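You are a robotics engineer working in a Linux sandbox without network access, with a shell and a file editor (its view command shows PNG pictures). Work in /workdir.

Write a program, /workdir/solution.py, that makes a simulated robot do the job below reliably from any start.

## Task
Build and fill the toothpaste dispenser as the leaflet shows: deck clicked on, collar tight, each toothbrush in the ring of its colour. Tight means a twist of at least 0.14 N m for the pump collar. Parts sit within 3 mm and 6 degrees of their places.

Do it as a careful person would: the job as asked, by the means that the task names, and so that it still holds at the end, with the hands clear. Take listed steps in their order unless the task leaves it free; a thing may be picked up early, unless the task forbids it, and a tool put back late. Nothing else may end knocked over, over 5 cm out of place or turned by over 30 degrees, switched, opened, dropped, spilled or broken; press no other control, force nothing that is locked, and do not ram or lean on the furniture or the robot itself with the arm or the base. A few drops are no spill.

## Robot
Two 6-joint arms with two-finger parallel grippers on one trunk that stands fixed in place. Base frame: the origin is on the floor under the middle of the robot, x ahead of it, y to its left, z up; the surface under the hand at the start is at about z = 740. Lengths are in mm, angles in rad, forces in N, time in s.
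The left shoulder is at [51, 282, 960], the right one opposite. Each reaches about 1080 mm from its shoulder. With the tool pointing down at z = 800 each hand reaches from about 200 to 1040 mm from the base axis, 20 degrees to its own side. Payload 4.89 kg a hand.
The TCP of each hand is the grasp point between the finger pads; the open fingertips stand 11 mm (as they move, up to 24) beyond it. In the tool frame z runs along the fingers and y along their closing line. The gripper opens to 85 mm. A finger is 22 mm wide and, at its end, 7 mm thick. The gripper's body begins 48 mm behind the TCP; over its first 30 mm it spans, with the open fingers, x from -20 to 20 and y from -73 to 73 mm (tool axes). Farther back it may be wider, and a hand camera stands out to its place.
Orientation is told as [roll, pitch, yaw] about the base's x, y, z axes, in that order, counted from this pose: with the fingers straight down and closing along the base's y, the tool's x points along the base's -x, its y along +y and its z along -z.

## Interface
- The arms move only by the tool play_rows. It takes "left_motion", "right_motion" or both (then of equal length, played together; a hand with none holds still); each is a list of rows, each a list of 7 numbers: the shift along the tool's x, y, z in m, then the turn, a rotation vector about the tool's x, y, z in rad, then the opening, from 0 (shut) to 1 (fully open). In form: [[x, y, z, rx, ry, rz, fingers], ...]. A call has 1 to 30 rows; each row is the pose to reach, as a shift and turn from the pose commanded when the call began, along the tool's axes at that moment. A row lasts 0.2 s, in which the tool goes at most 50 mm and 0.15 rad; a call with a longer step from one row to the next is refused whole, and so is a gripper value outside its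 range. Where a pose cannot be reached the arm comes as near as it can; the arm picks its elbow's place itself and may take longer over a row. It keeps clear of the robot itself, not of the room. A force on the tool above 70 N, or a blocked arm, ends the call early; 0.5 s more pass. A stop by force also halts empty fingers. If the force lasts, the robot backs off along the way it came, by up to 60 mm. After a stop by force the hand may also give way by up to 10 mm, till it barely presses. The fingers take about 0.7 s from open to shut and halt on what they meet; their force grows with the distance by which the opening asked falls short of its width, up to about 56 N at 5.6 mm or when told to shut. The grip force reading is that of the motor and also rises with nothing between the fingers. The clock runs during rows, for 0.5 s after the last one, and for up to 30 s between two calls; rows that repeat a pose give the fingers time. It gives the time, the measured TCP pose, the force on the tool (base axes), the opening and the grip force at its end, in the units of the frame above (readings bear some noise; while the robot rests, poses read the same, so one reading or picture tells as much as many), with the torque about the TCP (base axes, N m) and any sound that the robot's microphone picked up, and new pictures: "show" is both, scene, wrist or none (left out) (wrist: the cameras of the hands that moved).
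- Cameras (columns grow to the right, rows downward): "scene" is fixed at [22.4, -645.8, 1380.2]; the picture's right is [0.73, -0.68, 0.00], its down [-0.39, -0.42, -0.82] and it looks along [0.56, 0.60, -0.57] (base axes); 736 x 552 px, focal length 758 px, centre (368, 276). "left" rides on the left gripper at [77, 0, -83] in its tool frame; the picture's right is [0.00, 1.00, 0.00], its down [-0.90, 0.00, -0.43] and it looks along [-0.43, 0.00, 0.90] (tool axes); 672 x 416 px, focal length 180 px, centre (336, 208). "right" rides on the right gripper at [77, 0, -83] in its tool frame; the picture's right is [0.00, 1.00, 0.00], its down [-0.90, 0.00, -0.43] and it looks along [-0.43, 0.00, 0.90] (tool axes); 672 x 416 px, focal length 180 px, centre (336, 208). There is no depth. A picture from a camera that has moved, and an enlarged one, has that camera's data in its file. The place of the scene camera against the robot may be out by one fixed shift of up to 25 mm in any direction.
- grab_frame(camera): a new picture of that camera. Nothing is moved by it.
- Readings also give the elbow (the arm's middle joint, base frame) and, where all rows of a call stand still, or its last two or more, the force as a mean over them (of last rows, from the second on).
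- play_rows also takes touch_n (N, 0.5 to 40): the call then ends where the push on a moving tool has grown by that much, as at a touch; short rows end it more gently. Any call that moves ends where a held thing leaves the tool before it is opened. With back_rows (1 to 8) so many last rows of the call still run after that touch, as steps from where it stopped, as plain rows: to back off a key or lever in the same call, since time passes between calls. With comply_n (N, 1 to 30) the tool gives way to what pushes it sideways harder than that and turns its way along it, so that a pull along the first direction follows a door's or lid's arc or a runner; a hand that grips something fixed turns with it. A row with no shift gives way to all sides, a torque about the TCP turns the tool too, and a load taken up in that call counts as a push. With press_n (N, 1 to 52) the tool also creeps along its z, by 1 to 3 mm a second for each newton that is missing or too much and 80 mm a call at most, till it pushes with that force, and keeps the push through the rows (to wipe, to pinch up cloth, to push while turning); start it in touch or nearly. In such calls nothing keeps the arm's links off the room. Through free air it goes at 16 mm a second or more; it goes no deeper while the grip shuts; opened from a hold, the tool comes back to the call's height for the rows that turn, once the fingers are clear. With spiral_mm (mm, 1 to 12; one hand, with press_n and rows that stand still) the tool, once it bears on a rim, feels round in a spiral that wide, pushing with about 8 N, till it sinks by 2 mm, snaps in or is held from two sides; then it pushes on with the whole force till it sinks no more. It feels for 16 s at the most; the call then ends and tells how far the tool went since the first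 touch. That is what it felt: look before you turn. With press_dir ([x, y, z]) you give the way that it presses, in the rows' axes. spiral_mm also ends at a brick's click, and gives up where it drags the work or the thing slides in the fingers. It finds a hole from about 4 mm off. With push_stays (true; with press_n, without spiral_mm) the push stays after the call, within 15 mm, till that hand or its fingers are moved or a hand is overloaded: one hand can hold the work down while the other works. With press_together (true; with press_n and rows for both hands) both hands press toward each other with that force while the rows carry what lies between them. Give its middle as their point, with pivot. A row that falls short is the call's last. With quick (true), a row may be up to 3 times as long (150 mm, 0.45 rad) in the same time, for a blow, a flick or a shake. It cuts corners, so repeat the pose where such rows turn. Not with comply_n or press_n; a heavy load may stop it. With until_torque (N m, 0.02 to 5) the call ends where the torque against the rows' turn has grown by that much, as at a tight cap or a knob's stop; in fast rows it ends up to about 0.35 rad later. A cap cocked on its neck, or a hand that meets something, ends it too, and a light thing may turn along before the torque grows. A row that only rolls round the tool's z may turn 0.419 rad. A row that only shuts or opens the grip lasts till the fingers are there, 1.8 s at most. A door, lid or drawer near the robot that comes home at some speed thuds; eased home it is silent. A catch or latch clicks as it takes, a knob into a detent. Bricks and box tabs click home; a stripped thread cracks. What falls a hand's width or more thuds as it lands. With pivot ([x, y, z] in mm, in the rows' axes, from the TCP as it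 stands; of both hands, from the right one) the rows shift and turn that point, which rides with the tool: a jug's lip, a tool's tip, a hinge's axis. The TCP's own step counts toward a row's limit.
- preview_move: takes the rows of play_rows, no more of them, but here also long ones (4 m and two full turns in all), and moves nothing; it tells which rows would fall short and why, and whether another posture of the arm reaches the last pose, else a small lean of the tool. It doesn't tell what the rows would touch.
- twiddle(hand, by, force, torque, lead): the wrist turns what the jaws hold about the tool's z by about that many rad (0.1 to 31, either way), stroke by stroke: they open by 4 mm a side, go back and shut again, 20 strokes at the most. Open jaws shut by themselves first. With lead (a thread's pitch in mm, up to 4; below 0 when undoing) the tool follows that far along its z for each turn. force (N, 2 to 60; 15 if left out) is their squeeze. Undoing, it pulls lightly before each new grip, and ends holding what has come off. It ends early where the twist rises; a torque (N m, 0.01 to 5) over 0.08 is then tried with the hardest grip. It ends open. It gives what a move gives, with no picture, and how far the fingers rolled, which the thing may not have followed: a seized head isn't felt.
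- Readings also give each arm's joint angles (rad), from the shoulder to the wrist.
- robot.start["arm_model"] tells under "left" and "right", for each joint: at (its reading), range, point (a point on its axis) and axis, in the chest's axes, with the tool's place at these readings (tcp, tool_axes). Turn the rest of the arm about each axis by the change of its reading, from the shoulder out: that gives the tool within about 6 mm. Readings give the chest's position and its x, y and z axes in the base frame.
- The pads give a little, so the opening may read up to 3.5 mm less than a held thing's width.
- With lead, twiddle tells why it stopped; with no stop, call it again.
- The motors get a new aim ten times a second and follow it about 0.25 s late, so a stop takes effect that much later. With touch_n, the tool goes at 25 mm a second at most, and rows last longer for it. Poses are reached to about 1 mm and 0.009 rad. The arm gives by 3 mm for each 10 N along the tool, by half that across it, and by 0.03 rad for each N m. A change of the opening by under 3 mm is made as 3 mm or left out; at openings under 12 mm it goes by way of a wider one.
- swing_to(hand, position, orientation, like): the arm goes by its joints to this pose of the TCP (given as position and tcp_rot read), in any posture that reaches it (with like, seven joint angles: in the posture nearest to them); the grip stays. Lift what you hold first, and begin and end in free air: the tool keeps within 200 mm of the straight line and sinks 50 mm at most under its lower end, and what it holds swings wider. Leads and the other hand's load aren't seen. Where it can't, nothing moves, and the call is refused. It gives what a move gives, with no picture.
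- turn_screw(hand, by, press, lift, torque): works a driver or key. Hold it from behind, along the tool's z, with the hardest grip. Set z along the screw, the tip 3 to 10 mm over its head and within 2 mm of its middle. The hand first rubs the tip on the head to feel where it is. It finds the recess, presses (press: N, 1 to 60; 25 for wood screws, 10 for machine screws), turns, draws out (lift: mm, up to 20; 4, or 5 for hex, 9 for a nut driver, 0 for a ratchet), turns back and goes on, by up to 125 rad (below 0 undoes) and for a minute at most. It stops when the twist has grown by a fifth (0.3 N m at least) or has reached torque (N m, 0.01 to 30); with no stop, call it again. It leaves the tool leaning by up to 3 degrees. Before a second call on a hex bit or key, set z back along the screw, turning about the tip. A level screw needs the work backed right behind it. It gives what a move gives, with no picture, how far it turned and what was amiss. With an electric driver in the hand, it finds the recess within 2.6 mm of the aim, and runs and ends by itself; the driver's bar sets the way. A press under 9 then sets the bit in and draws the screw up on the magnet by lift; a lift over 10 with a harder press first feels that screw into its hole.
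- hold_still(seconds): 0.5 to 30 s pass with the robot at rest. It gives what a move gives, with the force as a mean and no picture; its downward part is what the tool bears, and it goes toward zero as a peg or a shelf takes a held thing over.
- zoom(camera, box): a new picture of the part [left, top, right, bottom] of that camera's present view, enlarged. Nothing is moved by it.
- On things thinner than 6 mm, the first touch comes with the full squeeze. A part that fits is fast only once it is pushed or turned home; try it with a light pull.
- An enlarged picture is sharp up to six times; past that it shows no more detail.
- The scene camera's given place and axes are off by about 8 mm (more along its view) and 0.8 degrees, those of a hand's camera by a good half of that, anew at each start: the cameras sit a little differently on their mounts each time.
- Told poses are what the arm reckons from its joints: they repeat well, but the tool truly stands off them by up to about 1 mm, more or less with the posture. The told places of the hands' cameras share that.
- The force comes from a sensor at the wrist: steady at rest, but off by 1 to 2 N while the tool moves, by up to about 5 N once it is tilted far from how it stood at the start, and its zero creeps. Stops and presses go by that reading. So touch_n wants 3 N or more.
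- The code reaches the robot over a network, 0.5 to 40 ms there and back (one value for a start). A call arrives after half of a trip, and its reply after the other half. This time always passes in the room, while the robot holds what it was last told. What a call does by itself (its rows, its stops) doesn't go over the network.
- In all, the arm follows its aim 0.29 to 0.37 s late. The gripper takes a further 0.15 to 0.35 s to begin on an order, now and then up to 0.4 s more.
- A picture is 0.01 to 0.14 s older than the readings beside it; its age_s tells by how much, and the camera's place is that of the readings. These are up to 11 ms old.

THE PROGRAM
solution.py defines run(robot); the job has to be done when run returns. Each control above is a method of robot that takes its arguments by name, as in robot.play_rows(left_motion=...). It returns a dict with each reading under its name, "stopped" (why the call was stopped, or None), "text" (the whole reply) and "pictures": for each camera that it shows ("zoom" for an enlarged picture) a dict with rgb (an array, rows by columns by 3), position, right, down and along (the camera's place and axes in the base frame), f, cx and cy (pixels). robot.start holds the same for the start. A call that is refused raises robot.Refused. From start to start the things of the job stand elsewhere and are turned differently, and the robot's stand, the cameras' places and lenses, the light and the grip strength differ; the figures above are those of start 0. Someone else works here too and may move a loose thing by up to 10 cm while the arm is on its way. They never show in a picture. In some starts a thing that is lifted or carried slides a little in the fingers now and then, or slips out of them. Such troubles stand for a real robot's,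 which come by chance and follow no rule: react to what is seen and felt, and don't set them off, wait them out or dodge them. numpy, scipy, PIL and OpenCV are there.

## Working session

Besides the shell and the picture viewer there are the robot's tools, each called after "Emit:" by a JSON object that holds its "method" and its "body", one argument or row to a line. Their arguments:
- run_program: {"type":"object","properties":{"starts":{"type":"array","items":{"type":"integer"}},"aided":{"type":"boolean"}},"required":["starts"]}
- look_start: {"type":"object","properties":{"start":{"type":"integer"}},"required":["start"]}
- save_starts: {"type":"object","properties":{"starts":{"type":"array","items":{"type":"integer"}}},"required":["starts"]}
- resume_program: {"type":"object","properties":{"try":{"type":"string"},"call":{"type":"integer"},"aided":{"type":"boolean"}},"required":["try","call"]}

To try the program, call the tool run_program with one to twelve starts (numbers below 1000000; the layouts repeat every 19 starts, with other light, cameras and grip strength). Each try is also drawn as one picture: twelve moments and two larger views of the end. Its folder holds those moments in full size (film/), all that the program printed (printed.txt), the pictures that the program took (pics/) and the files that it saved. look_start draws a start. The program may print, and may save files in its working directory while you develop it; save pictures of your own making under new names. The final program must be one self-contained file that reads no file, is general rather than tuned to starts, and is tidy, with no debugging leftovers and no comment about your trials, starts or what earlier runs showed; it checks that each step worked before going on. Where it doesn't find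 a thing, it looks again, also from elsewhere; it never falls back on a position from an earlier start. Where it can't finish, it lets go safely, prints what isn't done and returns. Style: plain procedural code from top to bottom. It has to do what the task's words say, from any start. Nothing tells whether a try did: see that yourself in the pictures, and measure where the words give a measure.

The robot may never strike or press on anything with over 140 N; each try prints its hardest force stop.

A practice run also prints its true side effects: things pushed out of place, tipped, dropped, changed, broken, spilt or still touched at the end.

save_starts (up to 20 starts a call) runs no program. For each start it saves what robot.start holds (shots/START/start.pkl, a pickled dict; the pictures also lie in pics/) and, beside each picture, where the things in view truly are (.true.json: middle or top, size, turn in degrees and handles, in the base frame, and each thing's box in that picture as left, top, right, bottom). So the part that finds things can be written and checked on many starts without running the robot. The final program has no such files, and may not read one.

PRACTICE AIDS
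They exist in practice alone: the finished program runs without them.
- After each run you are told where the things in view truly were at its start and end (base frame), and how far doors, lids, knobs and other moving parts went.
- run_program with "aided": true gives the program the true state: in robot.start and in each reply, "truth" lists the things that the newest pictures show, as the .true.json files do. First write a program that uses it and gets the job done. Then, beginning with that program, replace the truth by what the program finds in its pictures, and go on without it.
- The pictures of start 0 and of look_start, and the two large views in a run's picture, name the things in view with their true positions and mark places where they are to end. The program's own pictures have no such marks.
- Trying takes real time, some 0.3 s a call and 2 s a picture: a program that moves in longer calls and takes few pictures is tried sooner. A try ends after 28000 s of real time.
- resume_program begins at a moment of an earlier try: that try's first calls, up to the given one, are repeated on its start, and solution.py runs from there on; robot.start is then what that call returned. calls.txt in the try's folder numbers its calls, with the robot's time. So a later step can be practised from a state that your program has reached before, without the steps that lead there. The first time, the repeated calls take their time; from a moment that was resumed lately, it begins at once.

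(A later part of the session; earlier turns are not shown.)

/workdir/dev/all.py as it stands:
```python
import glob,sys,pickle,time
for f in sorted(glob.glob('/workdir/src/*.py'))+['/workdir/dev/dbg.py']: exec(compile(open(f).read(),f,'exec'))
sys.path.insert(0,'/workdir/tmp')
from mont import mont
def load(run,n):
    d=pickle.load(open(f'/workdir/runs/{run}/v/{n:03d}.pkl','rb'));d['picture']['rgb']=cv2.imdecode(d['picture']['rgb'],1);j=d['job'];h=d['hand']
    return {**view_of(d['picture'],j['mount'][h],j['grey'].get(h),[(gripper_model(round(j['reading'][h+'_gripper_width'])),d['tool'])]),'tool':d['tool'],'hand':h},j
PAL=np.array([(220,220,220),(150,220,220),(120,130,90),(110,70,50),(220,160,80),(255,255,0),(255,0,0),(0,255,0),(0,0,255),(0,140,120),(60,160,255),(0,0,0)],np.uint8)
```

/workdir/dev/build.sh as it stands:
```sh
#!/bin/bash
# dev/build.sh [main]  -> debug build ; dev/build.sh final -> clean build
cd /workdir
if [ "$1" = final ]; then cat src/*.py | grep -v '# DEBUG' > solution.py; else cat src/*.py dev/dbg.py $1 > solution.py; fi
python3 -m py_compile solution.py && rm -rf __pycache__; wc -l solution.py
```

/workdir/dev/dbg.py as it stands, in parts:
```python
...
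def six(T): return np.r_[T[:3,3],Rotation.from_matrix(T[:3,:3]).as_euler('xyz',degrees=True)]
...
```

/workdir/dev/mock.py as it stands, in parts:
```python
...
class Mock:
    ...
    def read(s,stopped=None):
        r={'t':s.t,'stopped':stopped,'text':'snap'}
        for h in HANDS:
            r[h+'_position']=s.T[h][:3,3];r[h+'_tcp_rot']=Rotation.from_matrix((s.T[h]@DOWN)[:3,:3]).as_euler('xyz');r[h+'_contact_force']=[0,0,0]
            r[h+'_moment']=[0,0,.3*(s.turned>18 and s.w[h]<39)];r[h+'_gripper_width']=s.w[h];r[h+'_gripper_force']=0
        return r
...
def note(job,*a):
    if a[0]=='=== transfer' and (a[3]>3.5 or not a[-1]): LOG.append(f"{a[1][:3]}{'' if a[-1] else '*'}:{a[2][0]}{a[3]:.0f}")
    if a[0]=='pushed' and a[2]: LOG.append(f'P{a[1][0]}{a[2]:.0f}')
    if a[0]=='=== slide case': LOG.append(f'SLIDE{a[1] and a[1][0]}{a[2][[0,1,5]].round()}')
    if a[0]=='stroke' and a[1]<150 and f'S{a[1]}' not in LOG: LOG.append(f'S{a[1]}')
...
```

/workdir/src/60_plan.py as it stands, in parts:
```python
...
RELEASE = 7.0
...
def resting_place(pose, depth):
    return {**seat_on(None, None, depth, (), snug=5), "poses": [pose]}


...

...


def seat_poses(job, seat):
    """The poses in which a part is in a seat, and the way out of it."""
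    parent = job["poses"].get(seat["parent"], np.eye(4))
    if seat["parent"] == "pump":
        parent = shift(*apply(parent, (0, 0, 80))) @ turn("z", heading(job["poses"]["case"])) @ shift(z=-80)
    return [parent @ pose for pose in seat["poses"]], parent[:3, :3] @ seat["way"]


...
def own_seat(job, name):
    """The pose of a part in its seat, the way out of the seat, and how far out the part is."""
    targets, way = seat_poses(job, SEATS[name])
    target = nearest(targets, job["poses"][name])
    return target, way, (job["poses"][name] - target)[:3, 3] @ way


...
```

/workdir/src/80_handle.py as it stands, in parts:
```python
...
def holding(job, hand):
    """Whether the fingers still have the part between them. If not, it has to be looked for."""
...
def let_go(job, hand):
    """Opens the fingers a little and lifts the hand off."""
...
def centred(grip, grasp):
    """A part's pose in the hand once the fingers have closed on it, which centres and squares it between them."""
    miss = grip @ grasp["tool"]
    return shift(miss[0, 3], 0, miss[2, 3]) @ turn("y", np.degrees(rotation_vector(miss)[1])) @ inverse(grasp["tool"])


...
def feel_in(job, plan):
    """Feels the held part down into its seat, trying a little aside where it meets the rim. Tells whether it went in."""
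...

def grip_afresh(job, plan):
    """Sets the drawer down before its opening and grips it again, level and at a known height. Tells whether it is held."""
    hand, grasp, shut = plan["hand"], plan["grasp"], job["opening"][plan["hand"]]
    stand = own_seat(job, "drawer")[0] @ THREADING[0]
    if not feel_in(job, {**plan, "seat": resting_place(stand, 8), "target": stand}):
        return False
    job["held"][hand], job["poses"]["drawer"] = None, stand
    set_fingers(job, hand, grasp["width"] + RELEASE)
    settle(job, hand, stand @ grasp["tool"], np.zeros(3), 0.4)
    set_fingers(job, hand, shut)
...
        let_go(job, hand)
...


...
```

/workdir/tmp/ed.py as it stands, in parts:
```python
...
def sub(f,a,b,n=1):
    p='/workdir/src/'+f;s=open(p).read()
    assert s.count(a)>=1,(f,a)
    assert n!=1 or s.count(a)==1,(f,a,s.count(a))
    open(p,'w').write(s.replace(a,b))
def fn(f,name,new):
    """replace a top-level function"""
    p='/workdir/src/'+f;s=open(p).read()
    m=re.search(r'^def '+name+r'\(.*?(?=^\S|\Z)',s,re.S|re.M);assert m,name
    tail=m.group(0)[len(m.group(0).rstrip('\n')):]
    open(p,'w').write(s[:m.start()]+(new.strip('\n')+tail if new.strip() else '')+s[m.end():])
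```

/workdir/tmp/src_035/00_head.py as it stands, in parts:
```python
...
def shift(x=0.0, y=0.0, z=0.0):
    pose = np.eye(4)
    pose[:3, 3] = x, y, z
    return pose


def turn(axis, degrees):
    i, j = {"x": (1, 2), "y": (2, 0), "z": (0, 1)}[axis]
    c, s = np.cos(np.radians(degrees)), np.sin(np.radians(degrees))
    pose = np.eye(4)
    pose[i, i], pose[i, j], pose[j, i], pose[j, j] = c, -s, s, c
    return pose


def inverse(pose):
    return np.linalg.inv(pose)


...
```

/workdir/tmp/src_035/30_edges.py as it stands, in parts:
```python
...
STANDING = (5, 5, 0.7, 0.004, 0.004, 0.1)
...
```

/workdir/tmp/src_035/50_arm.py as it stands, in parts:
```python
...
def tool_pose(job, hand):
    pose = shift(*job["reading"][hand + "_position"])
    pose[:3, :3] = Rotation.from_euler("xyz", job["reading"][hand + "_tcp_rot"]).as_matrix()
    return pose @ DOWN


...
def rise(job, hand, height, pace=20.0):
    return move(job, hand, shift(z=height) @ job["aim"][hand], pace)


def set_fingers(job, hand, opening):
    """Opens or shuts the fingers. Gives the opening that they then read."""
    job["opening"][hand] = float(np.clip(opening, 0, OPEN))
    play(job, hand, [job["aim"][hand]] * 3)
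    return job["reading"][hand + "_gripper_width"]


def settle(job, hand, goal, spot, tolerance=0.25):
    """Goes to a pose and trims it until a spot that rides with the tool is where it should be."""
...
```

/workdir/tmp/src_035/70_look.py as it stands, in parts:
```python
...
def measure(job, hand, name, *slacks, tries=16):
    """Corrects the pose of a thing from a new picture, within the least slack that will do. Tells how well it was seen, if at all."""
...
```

```bash
cd /workdir && for s in 202; do echo == $s; tmp/lg.sh 035_start$s drawer 75 | sed '/checkpoint deck/,$d' | cut -c1-150; done; grep -n -B1 -A12 '^def case_model\|"case":' src/20_parts.py | head -50; grep -n -A3 '"drawer":' src/20_parts.py src/60_plan.py | head -20
```

```text
== 202
[334s] ## checkpoint drawer t 334.2
[334s] === transfer deck left 0.9 28 [ -3. 13. 44.1 180. 0. 180. ] None
[343s] fit#57 deck [0.62 0.62] d [-0.28 1.16 0. ] [ 0. -0. 0.03]
[352s] fit#58 deck [0.62 0.62] d [-0.04 -0.02 0. ] [-0. 0. -0.01]
[355s] gripped deck 6.0 54.8 [-0.1 0. 1.6]
[358s] fit#59 deck [0.59 0.59] d [-0.16 -0.11 -0.18] [0.04 0.28 0. ]
[368s] fit#60 deck [0.62 0.62] d [ 0.28 0.4 -0.35] [ 0.37 -0.08 -0.05]
[368s] insert deck [-0. 0.] left 21.38 off [-0.15 -0.53 21.38]
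[379s] fit#61 deck [0.64 0.64] d [0.11 0.08 0.14] [ 0.07 0.14 -0.02]
[379s] insert deck [ 0. -0.] left -0.08 off [ 0.11 0.16 -0.08]
[387s] === transfer drawer left 0.7 36 [ -0. -48. 31.63 180. 0. 90. ] case
[392s] fit#62 drawer [0.63 0.64] d [0.02 0.03 0. ] [ 0. 0. -0.13]
[400s] fit#63 drawer [0.51 0.51] d [-0.11 -0.25 0. ] [ 0. 0. -0.01]
[403s] gripped drawer 14.0 55.8 [ 0.1 -0.3 1.1]
[406s] fit#64 drawer [0.51 0.51] d [ 0.15 0.3 -0.58] [0.41 0.02 0.43]
[420s] fit#65 case [0.35] d [-0.2 0.02 0. ] [0. 0. 0.12]
[420s] fit#66 drawer [0.32 0.33] d [0.31 0.21 0.23] [-0.01 -0.17 -0.13]
[420s] insert drawer [-0. 0.] left 15.55 off [-0.61 -0.12 15.55]
[430s] fit#67 drawer [0.31 0.32] d [ 0.07 -0.31 0.07] [ 0.06 -0.02 -0.24]
[430s] insert drawer [ 0. -0.] left -0.13 off [ 0.55 -0.08 -0.13]
[435s] fit#68 drawer [0.3] d [0.29 0.18 0. ] [ 0. 0. -0.03]
[439s] fit#69 case [0.28] d [-0. 0.46 0. ] [ 0. 0. -0.09]
[446s] lag left [-2.22 -0.42 -1.11]
[446s] thread [ 0.13 -1.47 -0.66 -0.1 0.06 0.1 ] [-3.1 -0.3 0.5]
[448s] thread [-0.39 1.76 1.01 -0.02 -0.28 0.1 ] [-2.4 0.6 0.2]
[450s] thread [-0.49 1.07 1.2 0. -0.52 0.21] [-2.8 -0.3 0.4]
[451s] thread [-0.24 0.88 0.7 0. -0.52 0.21] [-3.3 -0.6 1.4]
[451s] fit#70 case [0.27] d [8.21 2.48 0. ] [0. 0. 2.55]
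[451s] insert drawer [0 0] left 64.88 off [-64.86 2.04 0.5 ]
[453s] fit#71 drawer [0.31 0.31] d [-0.18 0.34 -0.53] [0.12 0.42 0.09]
[458s] fit#72 case [0.35] d [ 0.67 -2.36 0. ] [0. 0. 0.2]
[458s] fit#73 drawer [0.3 0.33] d [ 0.15 0.06 -0.61] [ 0.14 0.36 -0.03]
[458s] insert drawer [-0. 0.] left 16.58 off [ 0.59 2.51 16.58]
[466s] lag left [ 1.68 -0.16 1.21]
[469s] fit#74 drawer [0.31 0.31] d [ 0.04 -0.18 0.57] [-0.06 -0.52 -0.04]
[469s] insert drawer [ 0. -0.] left -0.07 off [ 0.17 0.01 -0.07]
[477s] fit#75 drawer [0.33] d [ 0.36 -0.13 0. ] [ 0. 0. -0.12]
[481s] fit#76 case [0.27] d [-0.26 0.24 0. ] [ 0. 0. -0.01]
[490s] thread [-0.07 -0.21 -0.23 0.07 -0. -0. ] [-3.5 -1.1 0.3]
[491s] thread [-0.52 0.38 0.66 -0.08 -0.17 0.17] [-3.2 -0.6 0.7]
[493s] thread [ 0.16 -0.01 1.06 0.11 -0.17 -0.12] [-0.5 -0.6 -0.5]
[495s] thread [-0.07 -0.67 0.2 -0. 0. 0.11] [-3.6 0.1 0.9]
[495s] fit#77 case [0.35] d [7.24 0.57 0. ] [0. 0. 2.27]
[495s] insert drawer [0 0] left 65.23 off [-65.3 1.01 0. ]
[496s] fit#78 drawer [0.3 0.3] d [-0.11 0.34 -0.26] [0.07 0.22 0.08]
[510s] fit#79 drawer [0.54 0.54] d [-0.33 0.11 -0.23] [ 0.17 -0.04 0.04]
[510s] insert drawer [-0. 0.] left 20.65 off [ 0.19 0.86 20.65]
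[519s] lag left [ 0.78 0.79 -1.7 ]
[523s] > row 8: touch
[523s] fit#80 drawer [0.54 0.54] d [-0.26 0.07 -0. ] [-0.04 -0.02 -0.12]
[523s] insert drawer [ 0. -0.] left -0.11 off [-0.49 0.19 -0.11]
[529s] === transfer drawer left 5.7 36 [ 0. -42.94 32.36 180. 10. 90. ] case
[532s] fit#81 drawer [0.6 0.61] d [-0.24 0.01 0. ] [-0. 0. -0.05]
[540s] fit#82 drawer [0.42 0.42] d [ 0.37 -0.11 0. ] [ 0. -0. -0.08]
[542s] gripped drawer 14.0 56.3 [-0.3 -0.3 0.8]
[546s] fit#83 drawer [0.44 0.44] d [ 0.02 -0.13 -0.28] [ 0.23 -0.17 -0.02]
[560s] fit#84 case [0.34] d [ 0.18 -0.09 0. ] [ 0. 0. -0.05]
[560s] fit#85 drawer [0.34 0.34] d [ 0.43 -0.07 -0.07] [ 0.03 0.03 -0.02]
[560s] insert drawer [-0. 0.] left 15.67 off [ 0.93 0.4 15.67]
[570s] fit#86 drawer [0.34 0.34] d [-0.15 0.14 -0.05] [0.01 0.06 0. ]
[570s] insert drawer [ 0. -0.] left -0.1 off [-0.36 -0.17 -0.1 ]
[579s] fit#87 drawer [0.31] d [-2.14 0.03 0. ] [ 0. 0. -0.1]
[582s] fit#88 case [0.36] d [0.04 0.23 0. ] [ 0. 0. -0.01]
[591s] thread [ 0.02 -0.44 0.69 0.41 0.11 -0.04] [-3.8 -1.4 0.8]
[592s] thread [ 0.45 0.54 0.55 0.21 0.23 -0.06] [ 0.3 -1.2 -0.6]
[594s] thread [ 0.71 0.19 0.66 0.29 -0.11 -0.12] [ 0.4 -0.7 0.5]
[596s] thread [ 0.58 0.33 0.12 0.17 0. -0.13] [-0.4 -0.2 0. ]
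[596s] fit#89 case [0.24] d [-0.12 0.28 0. ] [0. 0. 1.08]
[619s] identify case 0.37 [769.69 -79.83 740. 0. 0. -87.19]
[619s] fit#93 drawer [0.42 0.5 ] d [-2.47 0.35 0.23] [ 0.06 0.17 -0.07]
[641s] fit#94 case [0.3] d [0.24 0.96 0. ] [0. 0. 0.04]
[641s] fit#95 drawer [0.34 0.34] d [ 0.04 0.71 -0.09] [0.05 0.15 0.06]
[641s] insert drawer [-0. 0.] left 15.63 off [ 0.29 -0.1 15.63]
[648s] > row 10: touch
[648s] fit#96 drawer [0.33 0.35] d [-0. -0.03 0.18] [ 0. -0.02 -0.02]
14-
15:def case_model():
16-    walls = [box(-118, 118, -63, 63, 0, 4), box(-118, 118, 59, 63, 0, 62),
17-             box(-118, -114, -62.9, 62.9, 0, 61.9), box(114, 118, -62.9, 62.9, 0, 61.9),
18-             box(-118, -97.2, -63, -59, 0, 62), box(-97.2, -54.8, -63, -59, 0, 12),
19-             box(-54.8, 31.2, -63, -59, 0, 62), box(31.2, 88.8, -63, -59, 35, 62), box(88.8, 118, -63, -59, 0, 62)]
20-    sockets = [prism(19.5, 19.5, 2, rim(1, 22, 3), -76, -22), prism(67.5, 17.5, 2, rim(1, 12, 3), -45, 40)]
21-    runners = [box(28.4, 31.2, -60, 4.2, 1, 16), box(88.8, 91.6, -60, 4.2, 1, 16), box(31.2, 88.8, 1.4, 4.2, 1, 16)]
22-    slot = [box(-105.7, -102.7, -60, -51, 1, 54), box(-49.3, -46.3, -60, -51, 1, 54),
23-            box(-105.7, -97, -53.1, -50.1, 1, 54), box(-55, -46.3, -53.1, -50.1, 1, 54)]
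24-    return part(*[("plain", solid) for solid in walls + sockets + runners + slot])
25-
26-
27-def deck_model():
--
52-MODELS = {
53:    "case": case_model(),
54-    "deck": deck_model(),
55-    "pump": part(("teal", prism(16, 16, 4, filleted(0, 58, 4))),
56-                 ("plain", lathe([(12, 57), (12, 81), (11, 82), (7.8, 82), (6.4, 80.6), (6.4, 60)]))),
57-    "brush rest": part(("azure", prism(64, 14, 3, [(0, 0), (0, 15)])), ("azure", prism(3, 11, 1.5, filleted(5, 54, 1.5))),
58-                       *[("any", lathe([(6.5, 14), (6.5, 15.01)], x, 0, 24)) for x in (-51, -17, 17, 51)]),
59-    "paddle": part(("plain", prism(26, 2.2, 0.8, [(0.8, 0), (0, 0.8), (0, 56.2), (0.8, 57)]))),
60-    "drawer": part(("plain", prism(28, 32, 3.5, [(0, 0), (0, 30), (2.8, 30), (2.8, 3)])),
61-                   ("plain", prism(7, 10.3, 3, filleted(5, 25, 3), 0, -39.7))),
62-    "collar": part(("plain", lathe([(12.4, 0), (19, 0), (19, 17), (12.6, 17), (12.4, 0)])[1:-1])),
63-    "soap holder": part(("plain", prism(31, 25, 5.5, [(0, 0), (0, 16), (2.9, 16), (2.9, 4)]))),
64-    "soap": part(("yellow", prism(26, 19, 8, filleted(0, 24, 8)))),
65-    "tube": tube_model(),
src/20_parts.py:60:    "drawer": part(("plain", prism(28, 32, 3.5, [(0, 0), (0, 30), (2.8, 30), (2.8, 3)])),
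src/20_parts.py-61-                   ("plain", prism(7, 10.3, 3, filleted(5, 25, 3), 0, -39.7))),
src/20_parts.py-62-    "collar": part(("plain", lathe([(12.4, 0), (19, 0), (19, 17), (12.6, 17), (12.4, 0)])[1:-1])),
src/20_parts.py-63-    "soap holder": part(("plain", prism(31, 25, 5.5, [(0, 0), (0, 16), (2.9, 16), (2.9, 4)]))),
--
src/20_parts.py:95:             "drawer": [turn("x", -90), turn("y", 90), turn("y", -90), DOWN],
src/20_parts.py-96-             **dict.fromkeys(("collar", "soap holder"), [turn("x", 90), DOWN]),
src/20_parts.py-97-             **dict.fromkeys(BEAKERS, [turn("x", 86.1), DOWN]),
src/20_parts.py-98-             **dict.fromkeys(BRUSHES, [turn("x", 87.9), *[turn("x", 89.5) @ turn("z", roll) for roll in (-76, 76, 180)]])}
--
src/60_plan.py:134:    "drawer": (grasps((0, -48, 15), 14, 8, (90,), (0,), drop=8, flips=(180,))
src/60_plan.py-135-               + grasps((0, -46, 15), 14, 7, (90,), (10, 20), drop=30, cost=2, flips=(180,))
src/60_plan.py-136-               + grasps((0, -39.6, 20), 20.8, 8, (0,), (0,), drop=44, cost=4)),
src/60_plan.py-137-    "deck": grasps((-3, 13, 26), 6, 6.5, (0,), (0,)),
--
src/60_plan.py:156:    "drawer": [((0, 0, 15), "x", 56, (8, -4)), ((0, -44, 15), "x", 14, (8,)), ((0, 0, 15), "z", 30, (-12, -22))],
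src/60_plan.py-157-    "deck": [((x, 13, 26), "y", 6, (6, 2)) for x in (-25, -3, 20)],
src/60_plan.py-158-    "collar": [((0, 0, 8.5), "o", 38, (6, 3)), ((0, 0, 8.5), "x", 38, (-2,)), ((0, 0, 8.5), "z", 17, (0, -10))],
src/60_plan.py-159-    "soap holder": [((0, 0, 8), "x", 62, (5, -2)), ((0, 0, 8), "y", 50, (5, -2)), ((0, 0, 8), "z", 16, (-10,))],
--
```

```bash
cd /workdir && cp -r src tmp/src_035 && cat dev/m4.py dev/none.py tmp/ed.py && cat > tmp/e.py <<'E'
from ed import *
s=open('/workdir/src/60_plan.py').read()
a=s[s.index("# the drawer's way in"):s.index("def seat_poses")]
sub('60_plan.py',a,'''# the drawer's way in, told from its seat: off the table, a lower corner into the opening, to the jamb, onto the sill, and straight
THREADING = [shift(28 + aside, 32 - out, height) @ turn("z", yaw) @ turn("x", tilt) @ shift(-28, -32)
             for out, aside, height, yaw, tilt in ((69, 0, -4, 0, 0), (68, -1.5, 1.5, 4, 4), (60.5, -1.5, 1.5, 4, 4), (60.5, 2, 1.5, 4, 4),
                                                   (60.5, 2, -0.8, 4, 2.2), (59.5, 2, -0.8, 0, 0), (55, 1.3, -0.2, 0, 0))]


''')
fn('80_handle.py','grip_afresh','''def grip_afresh(job, plan):
    """Sets the drawer down before its opening and grips it again, level and at a known height. Tells whether it is held."""
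    hand, grasp, shut = plan["hand"], plan["grasp"], job["opening"][plan["hand"]]
    stand = own_seat(job, "drawer")[0] @ THREADING[0]
    if not feel_in(job, {**plan, "seat": resting_place(stand, 8), "target": stand}):
        return False
    job["held"][hand], job["poses"]["drawer"] = None, stand
    set_fingers(job, hand, grasp["width"] + RELEASE)
    settle(job, hand, stand @ grasp["tool"], np.zeros(3), 0.4)
    set_fingers(job, hand, shut)
    seen = measure(job, hand, "drawer", STANDING)
    job["held"][hand] = "drawer", inverse(tool_pose(job, hand)) @ job["poses"]["drawer"]
    if not seen:
        let_go(job, hand)
    return seen and rise(job, hand, 4, 3) and holding(job, hand)
''')
E
cd tmp && python3 e.py && grep -n -A22 "^def grip_afresh" ../src/80_handle.py
```

```text
def build(job):
    job["built"].add("case")
    for name in ['drawer']:
        checkpoint(job,name)
        if not install(job,name): return 'failed '+name

import re,sys
def sub(f,a,b,n=1):
    p='/workdir/src/'+f;s=open(p).read()
    assert s.count(a)>=1,(f,a)
    assert n!=1 or s.count(a)==1,(f,a,s.count(a))
    open(p,'w').write(s.replace(a,b))
def fn(f,name,new):
    """replace a top-level function"""
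    p='/workdir/src/'+f;s=open(p).read()
    m=re.search(r'^def '+name+r'\(.*?(?=^\S|\Z)',s,re.S|re.M);assert m,name
    tail=m.group(0)[len(m.group(0).rstrip('\n')):]
    open(p,'w').write(s[:m.start()]+(new.strip('\n')+tail if new.strip() else '')+s[m.end():])
156:def grip_afresh(job, plan):
157-    """Sets the drawer down before its opening and grips it again, level and at a known height. Tells whether it is held."""
158-    hand, grasp, shut = plan["hand"], plan["grasp"], job["opening"][plan["hand"]]
159-    stand = own_seat(job, "drawer")[0] @ THREADING[0]
160-    if not feel_in(job, {**plan, "seat": resting_place(stand, 8), "target": stand}):
161-        return False
162-    job["held"][hand], job["poses"]["drawer"] = None, stand
163-    set_fingers(job, hand, grasp["width"] + RELEASE)
164-    settle(job, hand, stand @ grasp["tool"], np.zeros(3), 0.4)
165-    set_fingers(job, hand, shut)
166-    seen = measure(job, hand, "drawer", STANDING)
167-    job["held"][hand] = "drawer", inverse(tool_pose(job, hand)) @ job["poses"]["drawer"]
168-    if not seen:
169-        let_go(job, hand)
170-    return seen and rise(job, hand, 4, 3) and holding(job, hand)
171-
172-
173-def slide_in(job, plan):
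174-    """Leads the held drawer over the sill and along its runners, checking that the case stays behind. Tells whether it went in."""
175-    hand, seat, drop = plan["hand"], plan["seat"], plan["grasp"]["drop"]
176-    if not (measure_seat(job, hand, seat) and grip_afresh(job, plan) and (clear := measure_seat(job, hand, seat))):
177-        return False
178-    (target, way, _), grip = own_seat(job, "drawer"), job["held"][hand][1]
```

```bash
cd /workdir && cat dev/m4.py > dev/m5.py && cat >> dev/m5.py <<'E'
import os
_S=int(os.getcwd().split('start')[-1])
_BIAS={81:1.0,104:-1.0,114:-1.0,71:1.0,66:1.0,72:-1.0}.get(_S,0)
_ga=grip_afresh
def grip_afresh(job,plan):
    ok=_ga(job,plan)
    if ok:
        n,g=job['held'][plan['hand']]; job['held'][plan['hand']]=n,g@shift(_BIAS)
        note(job,'bias',_BIAS,six(inverse(centred(g,plan['grasp']))@g))
    return ok
E
dev/build.sh dev/m5.py; export OMP_NUM_THREADS=1; (timeout 550 python3 dev/mock.py 9 13 14 16 2>&1 | cut -c1-260 | tail -12)
```

```text
2223 solution.py
9 [ 774. -211.   78.] pum:l7 SLIDEr[-6. 18.  0.] dra:r6 tub*:l8 tub:l6 | None {'pump'} 852s cpu17
13 [762. -47.  87.] dec*:r0 SLIDEr[-0. 24. 16.] tub:l6 red:r5 yel:r5 gre:r4 blu:r4 | None  928s cpu14
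14 [665. -69.  93.] SLIDEl[ 0. 12. -0.] tub*:l8 tub:l5 | None  891s cpu17
16 [ 643. -134.   65.] SLIDEl[-0.  6.  4.] tub:l6 | None  836s cpu11
```

Emit:
{"method": "run_program", "body": {
  "starts": [200,202,211,81,104,114,71,66,72],
  "aided": true
}}

```text
start 200: the program ran to its end; ended at 321 s after 155 calls; force stops 0; side effects: none; picture: runs/036_start200/film.png
truly, at the start (base frame, mm): dispenser case middle [653.0, -93.0, 771.0], turned -97.0 degrees; brush rest middle [634.0, 125.0, 767.0], turned 121.0 degrees; paste pump middle [476.0, 244.0, 781.0], turned -44.0 degrees; push paddle middle [542.0, 269.0, 772.0], turned -87.0 degrees; floss drawer middle [501.0, 125.0, 755.0], turned -149.0 degrees; mint toothpaste middle [538.0, 383.0, 753.0], turned 105.0 degrees; red toothbrush middle [649.0, -353.0, 837.0], turned -86.0 degrees; yellow toothbrush middle [643.0, -263.0, 837.0], turned -86.0 degrees; green toothbrush middle [651.0, -397.0, 837.0], turned -86.0 degrees; blue toothbrush middle [646.0, -308.0, 837.0], turned -86.0 degrees; small beaker middle [502.0, -293.0, 779.0], turned -27.0 degrees; small beaker middle [470.0, -471.0, 779.0], turned -149.0 degrees; soap holder middle [408.0, -309.0, 748.0], turned -123.0 degrees; amber soap middle [785.0, -432.0, 752.0], turned -55.0 degrees; top deck middle [458.0, -81.0, 756.0], turned -77.0 degrees; pump collar middle [415.0, 166.0, 748.0], turned 107.0 degrees
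truly, at the end (base frame, mm): dispenser case middle [655.0, -93.0, 771.0], turned -96.0 degrees; brush rest middle [634.0, 125.0, 767.0], turned 121.0 degrees; paste pump middle [476.0, 244.0, 781.0], turned -44.0 degrees; push paddle middle [542.0, 269.0, 772.0], turned -87.0 degrees; floss drawer middle [609.0, -148.0, 759.0], turned -96.0 degrees; mint toothpaste middle [538.0, 383.0, 753.0], turned 105.0 degrees; red toothbrush middle [649.0, -353.0, 837.0], turned -86.0 degrees; yellow toothbrush middle [643.0, -263.0, 837.0], turned -86.0 degrees; green toothbrush middle [651.0, -397.0, 837.0], turned -86.0 degrees; blue toothbrush middle [646.0, -308.0, 837.0], turned -86.0 degrees; small beaker middle [502.0, -293.0, 779.0], turned -27.0 degrees; small beaker middle [470.0, -471.0, 779.0], turned -149.0 degrees; soap holder middle [408.0, -309.0, 748.0], turned -123.0 degrees; amber soap middle [785.0, -432.0, 752.0], turned -55.0 degrees; top deck middle [826.0, 250.0, 756.0], turned 0.0 degrees; pump collar middle [415.0, 166.0, 748.0], turned 107.0 degrees
The dispenser is built and filled.

start 202: the program ran to its end; ended at 330 s after 149 calls; force stops 0; side effects: none; picture: runs/036_start202/film.png
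truly, at the start (base frame, mm): dispenser case middle [750.0, -81.0, 771.0], turned -93.0 degrees; brush rest middle [769.0, 235.0, 767.0], turned -161.0 degrees; paste pump middle [741.0, 329.0, 781.0], turned -139.0 degrees; push paddle middle [559.0, 298.0, 772.0], turned -92.0 degrees; floss drawer middle [543.0, 103.0, 755.0], turned -180.0 degrees; mint toothpaste middle [607.0, 424.0, 753.0], turned 111.0 degrees; red toothbrush middle [770.0, -354.0, 837.0], turned -100.0 degrees; yellow toothbrush middle [786.0, -265.0, 837.0], turned -100.0 degrees; green toothbrush middle [763.0, -398.0, 837.0], turned -100.0 degrees; blue toothbrush middle [778.0, -309.0, 837.0], turned -100.0 degrees; small beaker middle [963.0, -350.0, 779.0], turned -27.0 degrees; small beaker middle [856.0, -515.0, 779.0], turned -50.0 degrees; soap holder middle [629.0, -464.0, 748.0], turned 174.0 degrees; amber soap middle [653.0, -324.0, 752.0], turned -106.0 degrees; top deck middle [561.0, -118.0, 756.0], turned -90.0 degrees; pump collar middle [803.0, 113.0, 748.0], turned 72.0 degrees
truly, at the end (base frame, mm): dispenser case middle [750.0, -82.0, 771.0], turned -93.0 degrees; brush rest middle [769.0, 235.0, 767.0], turned -161.0 degrees; paste pump middle [741.0, 329.0, 781.0], turned -139.0 degrees; push paddle middle [559.0, 298.0, 772.0], turned -92.0 degrees; floss drawer middle [708.0, -140.0, 759.0], turned -93.0 degrees; mint toothpaste middle [607.0, 424.0, 753.0], turned 111.0 degrees; red toothbrush middle [770.0, -354.0, 837.0], turned -100.0 degrees; yellow toothbrush middle [786.0, -265.0, 837.0], turned -100.0 degrees; green toothbrush middle [763.0, -398.0, 837.0], turned -100.0 degrees; blue toothbrush middle [778.0, -309.0, 837.0], turned -100.0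 degrees; small beaker middle [963.0, -350.0, 779.0], turned -27.0 degrees; small beaker middle [856.0, -515.0, 779.0], turned -50.0 degrees; soap holder middle [629.0, -464.0, 748.0], turned 174.0 degrees; amber soap middle [653.0, -324.0, 752.0], turned -106.0 degrees; top deck middle [686.0, -590.0, 756.0], turned -135.0 degrees; pump collar middle [803.0, 113.0, 748.0], turned 72.0 degrees
The dispenser is built and filled.

start 211: the program ran to its end; ended at 322 s after 149 calls; force stops 0; side effects: none; picture: runs/036_start211/film.png
truly, at the start (base frame, mm): dispenser case middle [777.0, -165.0, 771.0], turned -97.0 degrees; brush rest middle [984.0, 40.0, 767.0], turned 56.0 degrees; paste pump middle [632.0, 351.0, 781.0], turned 151.0 degrees; push paddle middle [709.0, 263.0, 772.0], turned -99.0 degrees; floss drawer middle [761.0, 18.0, 755.0], turned -93.0 degrees; mint toothpaste middle [651.0, 84.0, 753.0], turned -11.0 degrees; red toothbrush middle [814.0, -427.0, 837.0], turned -72.0 degrees; yellow toothbrush middle [786.0, -342.0, 837.0], turned -72.0 degrees; green toothbrush middle [828.0, -470.0, 837.0], turned -72.0 degrees; blue toothbrush middle [800.0, -385.0, 837.0], turned -72.0 degrees; small beaker middle [850.0, -596.0, 779.0], turned -15.0 degrees; small beaker middle [688.0, -471.0, 779.0], turned 66.0 degrees; soap holder middle [562.0, -434.0, 748.0], turned 17.0 degrees; amber soap middle [659.0, -387.0, 752.0], turned -26.0 degrees; top deck middle [606.0, -143.0, 756.0], turned -93.0 degrees; pump collar middle [554.0, 68.0, 748.0], turned -39.0 degrees
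truly, at the end (base frame, mm): dispenser case middle [778.0, -166.0, 771.0], turned -96.0 degrees; brush rest middle [984.0, 40.0, 767.0], turned 56.0 degrees; paste pump middle [632.0, 351.0, 781.0], turned 151.0 degrees; push paddle middle [709.0, 263.0, 772.0], turned -99.0 degrees; floss drawer middle [732.0, -221.0, 759.0], turned -96.0 degrees; mint toothpaste middle [651.0, 84.0, 753.0], turned -11.0 degrees; red toothbrush middle [814.0, -427.0, 837.0], turned -72.0 degrees; yellow toothbrush middle [786.0, -342.0, 837.0], turned -72.0 degrees; green toothbrush middle [828.0, -470.0, 837.0], turned -72.0 degrees; blue toothbrush middle [800.0, -385.0, 837.0], turned -72.0 degrees; small beaker middle [850.0, -596.0, 779.0], turned -15.0 degrees; small beaker middle [688.0, -471.0, 779.0], turned 66.0 degrees; soap holder middle [562.0, -434.0, 748.0], turned 17.0 degrees; amber soap middle [659.0, -387.0, 752.0], turned -26.0 degrees; top deck middle [664.0, -611.0, 756.0], turned 135.0 degrees; pump collar middle [554.0, 68.0, 748.0], turned -39.0 degrees
The dispenser is built and filled.

start 81: the program ran to its end; ended at 386 s after 168 calls; force stops 0; side effects: none; picture: runs/036_start81/film.png
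truly, at the start (base frame, mm): dispenser case middle [593.0, 14.0, 771.0], turned -86.0 degrees; brush rest middle [750.0, 310.0, 767.0], turned -81.0 degrees; paste pump middle [620.0, 283.0, 781.0], turned 77.0 degrees; push paddle middle [452.0, 372.0, 772.0], turned -94.0 degrees; floss drawer middle [469.0, 259.0, 755.0], turned -141.0 degrees; mint toothpaste middle [707.0, 111.0, 753.0], turned -179.0 degrees; red toothbrush middle [691.0, -351.0, 837.0], turned -61.0 degrees; yellow toothbrush middle [647.0, -273.0, 837.0], turned -61.0 degrees; green toothbrush middle [713.0, -391.0, 837.0], turned -61.0 degrees; blue toothbrush middle [669.0, -312.0, 837.0], turned -61.0 degrees; small beaker middle [546.0, -195.0, 779.0], turned 30.0 degrees; small beaker middle [414.0, -111.0, 779.0], turned 104.0 degrees; soap holder middle [493.0, -296.0, 748.0], turned -1.0 degrees; amber soap middle [430.0, -362.0, 752.0], turned 7.0 degrees; top deck middle [430.0, 65.0, 756.0], turned -88.0 degrees; pump collar middle [639.0, 429.0, 748.0], turned -162.0 degrees
truly, at the end (base frame, mm): dispenser case middle [594.0, 14.0, 771.0], turned -86.0 degrees; brush rest middle [750.0, 310.0, 767.0], turned -81.0 degrees; paste pump middle [620.0, 283.0, 781.0], turned 77.0 degrees; push paddle middle [452.0, 372.0, 772.0], turned -94.0 degrees; floss drawer middle [559.0, -48.0, 759.0], turned -86.0 degrees; mint toothpaste middle [707.0, 111.0, 753.0], turned -179.0 degrees; red toothbrush middle [691.0, -351.0, 837.0], turned -61.0 degrees; yellow toothbrush middle [647.0, -273.0, 837.0], turned -61.0 degrees; green toothbrush middle [713.0, -391.0, 837.0], turned -61.0 degrees; blue toothbrush middle [669.0, -312.0, 837.0], turned -61.0 degrees; small beaker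 middle [546.0, -195.0, 779.0], turned 30.0 degrees; small beaker middle [414.0, -111.0, 779.0], turned 104.0 degrees; soap holder middle [493.0, -296.0, 748.0], turned -1.0 degrees; amber soap middle [430.0, -362.0, 752.0], turned 7.0 degrees; top deck middle [525.0, 555.0, 756.0], turned 0.0 degrees; pump collar middle [639.0, 429.0, 748.0], turned -162.0 degrees
The dispenser is built and filled.

start 104: the program ran to its end; ended at 335 s after 163 calls; force stops 0; side effects: none; picture: runs/036_start104/film.png
truly, at the start (base frame, mm): dispenser case middle [773.0, -212.0, 771.0], turned 79.0 degrees; brush rest middle [898.0, -21.0, 767.0], turned 85.0 degrees; paste pump middle [906.0, 262.0, 781.0], turned 28.0 degrees; push paddle middle [566.0, 259.0, 772.0], turned -107.0 degrees; floss drawer middle [703.0, 103.0, 755.0], turned -58.0 degrees; mint toothpaste middle [873.0, 111.0, 753.0], turned 96.0 degrees; red toothbrush middle [872.0, -489.0, 837.0], turned -86.0 degrees; yellow toothbrush middle [866.0, -399.0, 837.0], turned -86.0 degrees; green toothbrush middle [875.0, -534.0, 837.0], turned -86.0 degrees; blue toothbrush middle [869.0, -444.0, 837.0], turned -86.0 degrees; small beaker middle [802.0, -615.0, 779.0], turned 150.0 degrees; small beaker middle [712.0, -503.0, 779.0], turned 12.0 degrees; soap holder middle [571.0, -468.0, 748.0], turned -34.0 degrees; amber soap middle [676.0, -573.0, 752.0], turned 176.0 degrees; top deck middle [601.0, -192.0, 756.0], turned -90.0 degrees; pump collar middle [668.0, -23.0, 748.0], turned -97.0 degrees
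truly, at the end (base frame, mm): dispenser case middle [758.0, -221.0, 771.0], turned 76.0 degrees; brush rest middle [898.0, -21.0, 767.0], turned 85.0 degrees; paste pump middle [906.0, 262.0, 781.0], turned 28.0 degrees; push paddle middle [566.0, 259.0, 772.0], turned -107.0 degrees; floss drawer middle [812.0, -173.0, 759.0], turned 76.0 degrees; mint toothpaste middle [873.0, 111.0, 753.0], turned 96.0 degrees; red toothbrush middle [872.0, -489.0, 837.0], turned -86.0 degrees; yellow toothbrush middle [866.0, -399.0, 837.0], turned -86.0 degrees; green toothbrush middle [875.0, -534.0, 837.0], turned -86.0 degrees; blue toothbrush middle [869.0, -444.0, 837.0], turned -86.0 degrees; small beaker middle [802.0, -615.0, 779.0], turned 150.0 degrees; small beaker middle [712.0, -503.0, 779.0], turned 12.0 degrees; soap holder middle [571.0, -468.0, 748.0], turned -34.0 degrees; amber soap middle [676.0, -573.0, 752.0], turned 176.0 degrees; top deck middle [665.0, -730.0, 756.0], turned 0.0 degrees; pump collar middle [668.0, -23.0, 748.0], turned -97.0 degrees
The dispenser is built and filled.

start 114: the program ran to its end; ended at 246 s after 118 calls; force stops 0; side effects: none; picture: runs/036_start114/film.png
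truly, at the start (base frame, mm): dispenser case middle [566.0, 4.0, 771.0], turned 87.0 degrees; brush rest middle [395.0, 214.0, 767.0], turned -14.0 degrees; paste pump middle [513.0, 179.0, 781.0], turned -18.0 degrees; push paddle middle [437.0, 380.0, 772.0], turned -57.0 degrees; floss drawer middle [537.0, 261.0, 755.0], turned 65.0 degrees; mint toothpaste middle [682.0, 188.0, 753.0], turned -7.0 degrees; red toothbrush middle [611.0, -359.0, 837.0], turned -116.0 degrees; yellow toothbrush middle [650.0, -278.0, 837.0], turned -116.0 degrees; green toothbrush middle [591.0, -400.0, 837.0], turned -116.0 degrees; blue toothbrush middle [630.0, -319.0, 837.0], turned -116.0 degrees; small beaker middle [392.0, -206.0, 779.0], turned 122.0 degrees; small beaker middle [377.0, -291.0, 779.0], turned 1.0 degrees; soap holder middle [467.0, -319.0, 748.0], turned 86.0 degrees; amber soap middle [509.0, -231.0, 752.0], turned 131.0 degrees; top deck middle [395.0, -3.0, 756.0], turned -88.0 degrees; pump collar middle [756.0, 320.0, 748.0], turned -63.0 degrees
truly, at the end (base frame, mm): dispenser case middle [565.0, 6.0, 771.0], turned 88.0 degrees; brush rest middle [395.0, 214.0, 767.0], turned -14.0 degrees; paste pump middle [513.0, 179.0, 781.0], turned -18.0 degrees; push paddle middle [437.0, 380.0, 772.0], turned -57.0 degrees; floss drawer middle [607.0, 64.0, 759.0], turned 88.0 degrees; mint toothpaste middle [682.0, 188.0, 753.0], turned -7.0 degrees; red toothbrush middle [611.0, -359.0, 837.0], turned -116.0 degrees; yellow toothbrush middle [650.0, -278.0, 837.0], turned -116.0 degrees; green toothbrush middle [591.0, -400.0, 837.0], turned -116.0 degrees; blue toothbrush middle [630.0, -319.0, 837.0], turned -116.0 degrees; small beaker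 middle [392.0, -206.0, 779.0], turned 122.0 degrees; small beaker middle [377.0, -291.0, 779.0], turned 1.0 degrees; soap holder middle [467.0, -319.0, 748.0], turned 86.0 degrees; amber soap middle [509.0, -231.0, 752.0], turned 131.0 degrees; top deck middle [395.0, -3.0, 756.0], turned -88.0 degrees; pump collar middle [756.0, 320.0, 748.0], turned -63.0 degrees
The dispenser is built and filled.

start 71: the program ran to its end; ended at 286 s after 141 calls; force stops 0; side effects: none; picture: runs/036_start71/film.png
truly, at the start (base frame, mm): dispenser case middle [665.0, -69.0, 771.0], turned 93.0 degrees; brush rest middle [712.0, 227.0, 767.0], turned -95.0 degrees; paste pump middle [805.0, 117.0, 781.0], turned 36.0 degrees; push paddle middle [528.0, 203.0, 772.0], turned -87.0 degrees; floss drawer middle [496.0, 41.0, 755.0], turned -6.0 degrees; mint toothpaste middle [648.0, 132.0, 753.0], turned -65.0 degrees; red toothbrush middle [749.0, -334.0, 837.0], turned -71.0 degrees; yellow toothbrush middle [719.0, -249.0, 837.0], turned -71.0 degrees; green toothbrush middle [764.0, -377.0, 837.0], turned -71.0 degrees; blue toothbrush middle [734.0, -292.0, 837.0], turned -71.0 degrees; small beaker middle [528.0, -325.0, 779.0], turned -73.0 degrees; small beaker middle [492.0, -495.0, 779.0], turned -81.0 degrees; soap holder middle [605.0, -427.0, 748.0], turned -140.0 degrees; amber soap middle [645.0, -577.0, 752.0], turned 132.0 degrees; top deck middle [503.0, -144.0, 756.0], turned -94.0 degrees; pump collar middle [455.0, 195.0, 748.0], turned 117.0 degrees
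truly, at the end (base frame, mm): dispenser case middle [653.0, -69.0, 771.0], turned 93.0 degrees; brush rest middle [712.0, 227.0, 767.0], turned -95.0 degrees; paste pump middle [805.0, 117.0, 781.0], turned 36.0 degrees; push paddle middle [528.0, 203.0, 772.0], turned -87.0 degrees; floss drawer middle [689.0, -8.0, 759.0], turned 93.0 degrees; mint toothpaste middle [648.0, 132.0, 753.0], turned -65.0 degrees; red toothbrush middle [749.0, -334.0, 837.0], turned -71.0 degrees; yellow toothbrush middle [719.0, -249.0, 837.0], turned -71.0 degrees; green toothbrush middle [764.0, -377.0, 837.0], turned -71.0 degrees; blue toothbrush middle [734.0, -292.0, 837.0], turned -71.0 degrees; small beaker middle [528.0, -325.0, 779.0], turned -73.0 degrees; small beaker middle [492.0, -495.0, 779.0], turned -81.0 degrees; soap holder middle [605.0, -427.0, 748.0], turned -140.0 degrees; amber soap middle [645.0, -577.0, 752.0], turned 132.0 degrees; top deck middle [503.0, -144.0, 756.0], turned -94.0 degrees; pump collar middle [455.0, 195.0, 748.0], turned 117.0 degrees
The dispenser is built and filled.

start 66: the program ran to its end; ended at 293 s after 137 calls; force stops 0; side effects: none; picture: runs/036_start66/film.png
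truly, at the start (base frame, mm): dispenser case middle [773.0, -212.0, 771.0], turned 79.0 degrees; brush rest middle [898.0, -21.0, 767.0], turned 85.0 degrees; paste pump middle [906.0, 262.0, 781.0], turned 28.0 degrees; push paddle middle [566.0, 259.0, 772.0], turned -107.0 degrees; floss drawer middle [703.0, 103.0, 755.0], turned -58.0 degrees; mint toothpaste middle [872.0, 111.0, 753.0], turned 96.0 degrees; red toothbrush middle [872.0, -488.0, 837.0], turned -86.0 degrees; yellow toothbrush middle [866.0, -399.0, 837.0], turned -86.0 degrees; green toothbrush middle [875.0, -533.0, 837.0], turned -86.0 degrees; blue toothbrush middle [869.0, -444.0, 837.0], turned -86.0 degrees; small beaker middle [802.0, -614.0, 779.0], turned 150.0 degrees; small beaker middle [712.0, -503.0, 779.0], turned 12.0 degrees; soap holder middle [571.0, -468.0, 748.0], turned -34.0 degrees; amber soap middle [676.0, -573.0, 752.0], turned 176.0 degrees; top deck middle [601.0, -192.0, 756.0], turned -90.0 degrees; pump collar middle [668.0, -23.0, 748.0], turned -97.0 degrees
truly, at the end (base frame, mm): dispenser case middle [754.0, -214.0, 771.0], turned 79.0 degrees; brush rest middle [898.0, -21.0, 767.0], turned 85.0 degrees; paste pump middle [906.0, 262.0, 781.0], turned 28.0 degrees; push paddle middle [566.0, 259.0, 772.0], turned -107.0 degrees; floss drawer middle [804.0, -163.0, 759.0], turned 79.0 degrees; mint toothpaste middle [872.0, 111.0, 753.0], turned 96.0 degrees; red toothbrush middle [872.0, -488.0, 837.0], turned -86.0 degrees; yellow toothbrush middle [866.0, -399.0, 837.0], turned -86.0 degrees; green toothbrush middle [875.0, -533.0, 837.0], turned -86.0 degrees; blue toothbrush middle [869.0, -444.0, 837.0], turned -86.0 degrees; small beaker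 middle [802.0, -614.0, 779.0], turned 150.0 degrees; small beaker middle [712.0, -503.0, 779.0], turned 12.0 degrees; soap holder middle [571.0, -468.0, 748.0], turned -34.0 degrees; amber soap middle [676.0, -573.0, 752.0], turned 176.0 degrees; top deck middle [601.0, -192.0, 756.0], turned -90.0 degrees; pump collar middle [668.0, -23.0, 748.0], turned -97.0 degrees
The dispenser is built and filled.

start 72: the program ran to its end; ended at 382 s after 171 calls; force stops 0; side effects: none; picture: runs/036_start72/film.png
truly, at the start (base frame, mm): dispenser case middle [746.0, -51.0, 771.0], turned -99.0 degrees; brush rest middle [890.0, 259.0, 767.0], turned 112.0 degrees; paste pump middle [527.0, 210.0, 781.0], turned 150.0 degrees; push paddle middle [588.0, 336.0, 772.0], turned -100.0 degrees; floss drawer middle [658.0, 138.0, 755.0], turned -98.0 degrees; mint toothpaste middle [761.0, 254.0, 753.0], turned 140.0 degrees; red toothbrush middle [712.0, -330.0, 837.0], turned -115.0 degrees; yellow toothbrush middle [751.0, -249.0, 837.0], turned -115.0 degrees; green toothbrush middle [693.0, -371.0, 837.0], turned -115.0 degrees; blue toothbrush middle [732.0, -290.0, 837.0], turned -115.0 degrees; small beaker middle [874.0, -392.0, 779.0], turned 75.0 degrees; small beaker middle [602.0, -475.0, 779.0], turned 100.0 degrees; soap holder middle [601.0, -330.0, 748.0], turned -39.0 degrees; amber soap middle [783.0, -459.0, 752.0], turned 171.0 degrees; top deck middle [565.0, -66.0, 756.0], turned -98.0 degrees; pump collar middle [757.0, 362.0, 748.0], turned 177.0 degrees
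truly, at the end (base frame, mm): dispenser case middle [747.0, -53.0, 771.0], turned -98.0 degrees; brush rest middle [890.0, 259.0, 767.0], turned 112.0 degrees; paste pump middle [527.0, 210.0, 781.0], turned 150.0 degrees; push paddle middle [588.0, 336.0, 772.0], turned -100.0 degrees; floss drawer middle [699.0, -107.0, 759.0], turned -98.0 degrees; mint toothpaste middle [761.0, 254.0, 753.0], turned 140.0 degrees; red toothbrush middle [712.0, -330.0, 837.0], turned -115.0 degrees; yellow toothbrush middle [751.0, -249.0, 837.0], turned -115.0 degrees; green toothbrush middle [693.0, -371.0, 837.0], turned -115.0 degrees; blue toothbrush middle [732.0, -290.0, 837.0], turned -115.0 degrees; small beaker middle [874.0, -392.0, 779.0], turned 75.0 degrees; small beaker middle [602.0, -475.0, 779.0], turned 100.0 degrees; soap holder middle [601.0, -330.0, 748.0], turned -39.0 degrees; amber soap middle [783.0, -459.0, 752.0], turned 171.0 degrees; top deck middle [780.0, -589.0, 756.0], turned -180.0 degrees; pump collar middle [757.0, 362.0, 748.0], turned 177.0 degrees
The dispenser is built and filled.
```

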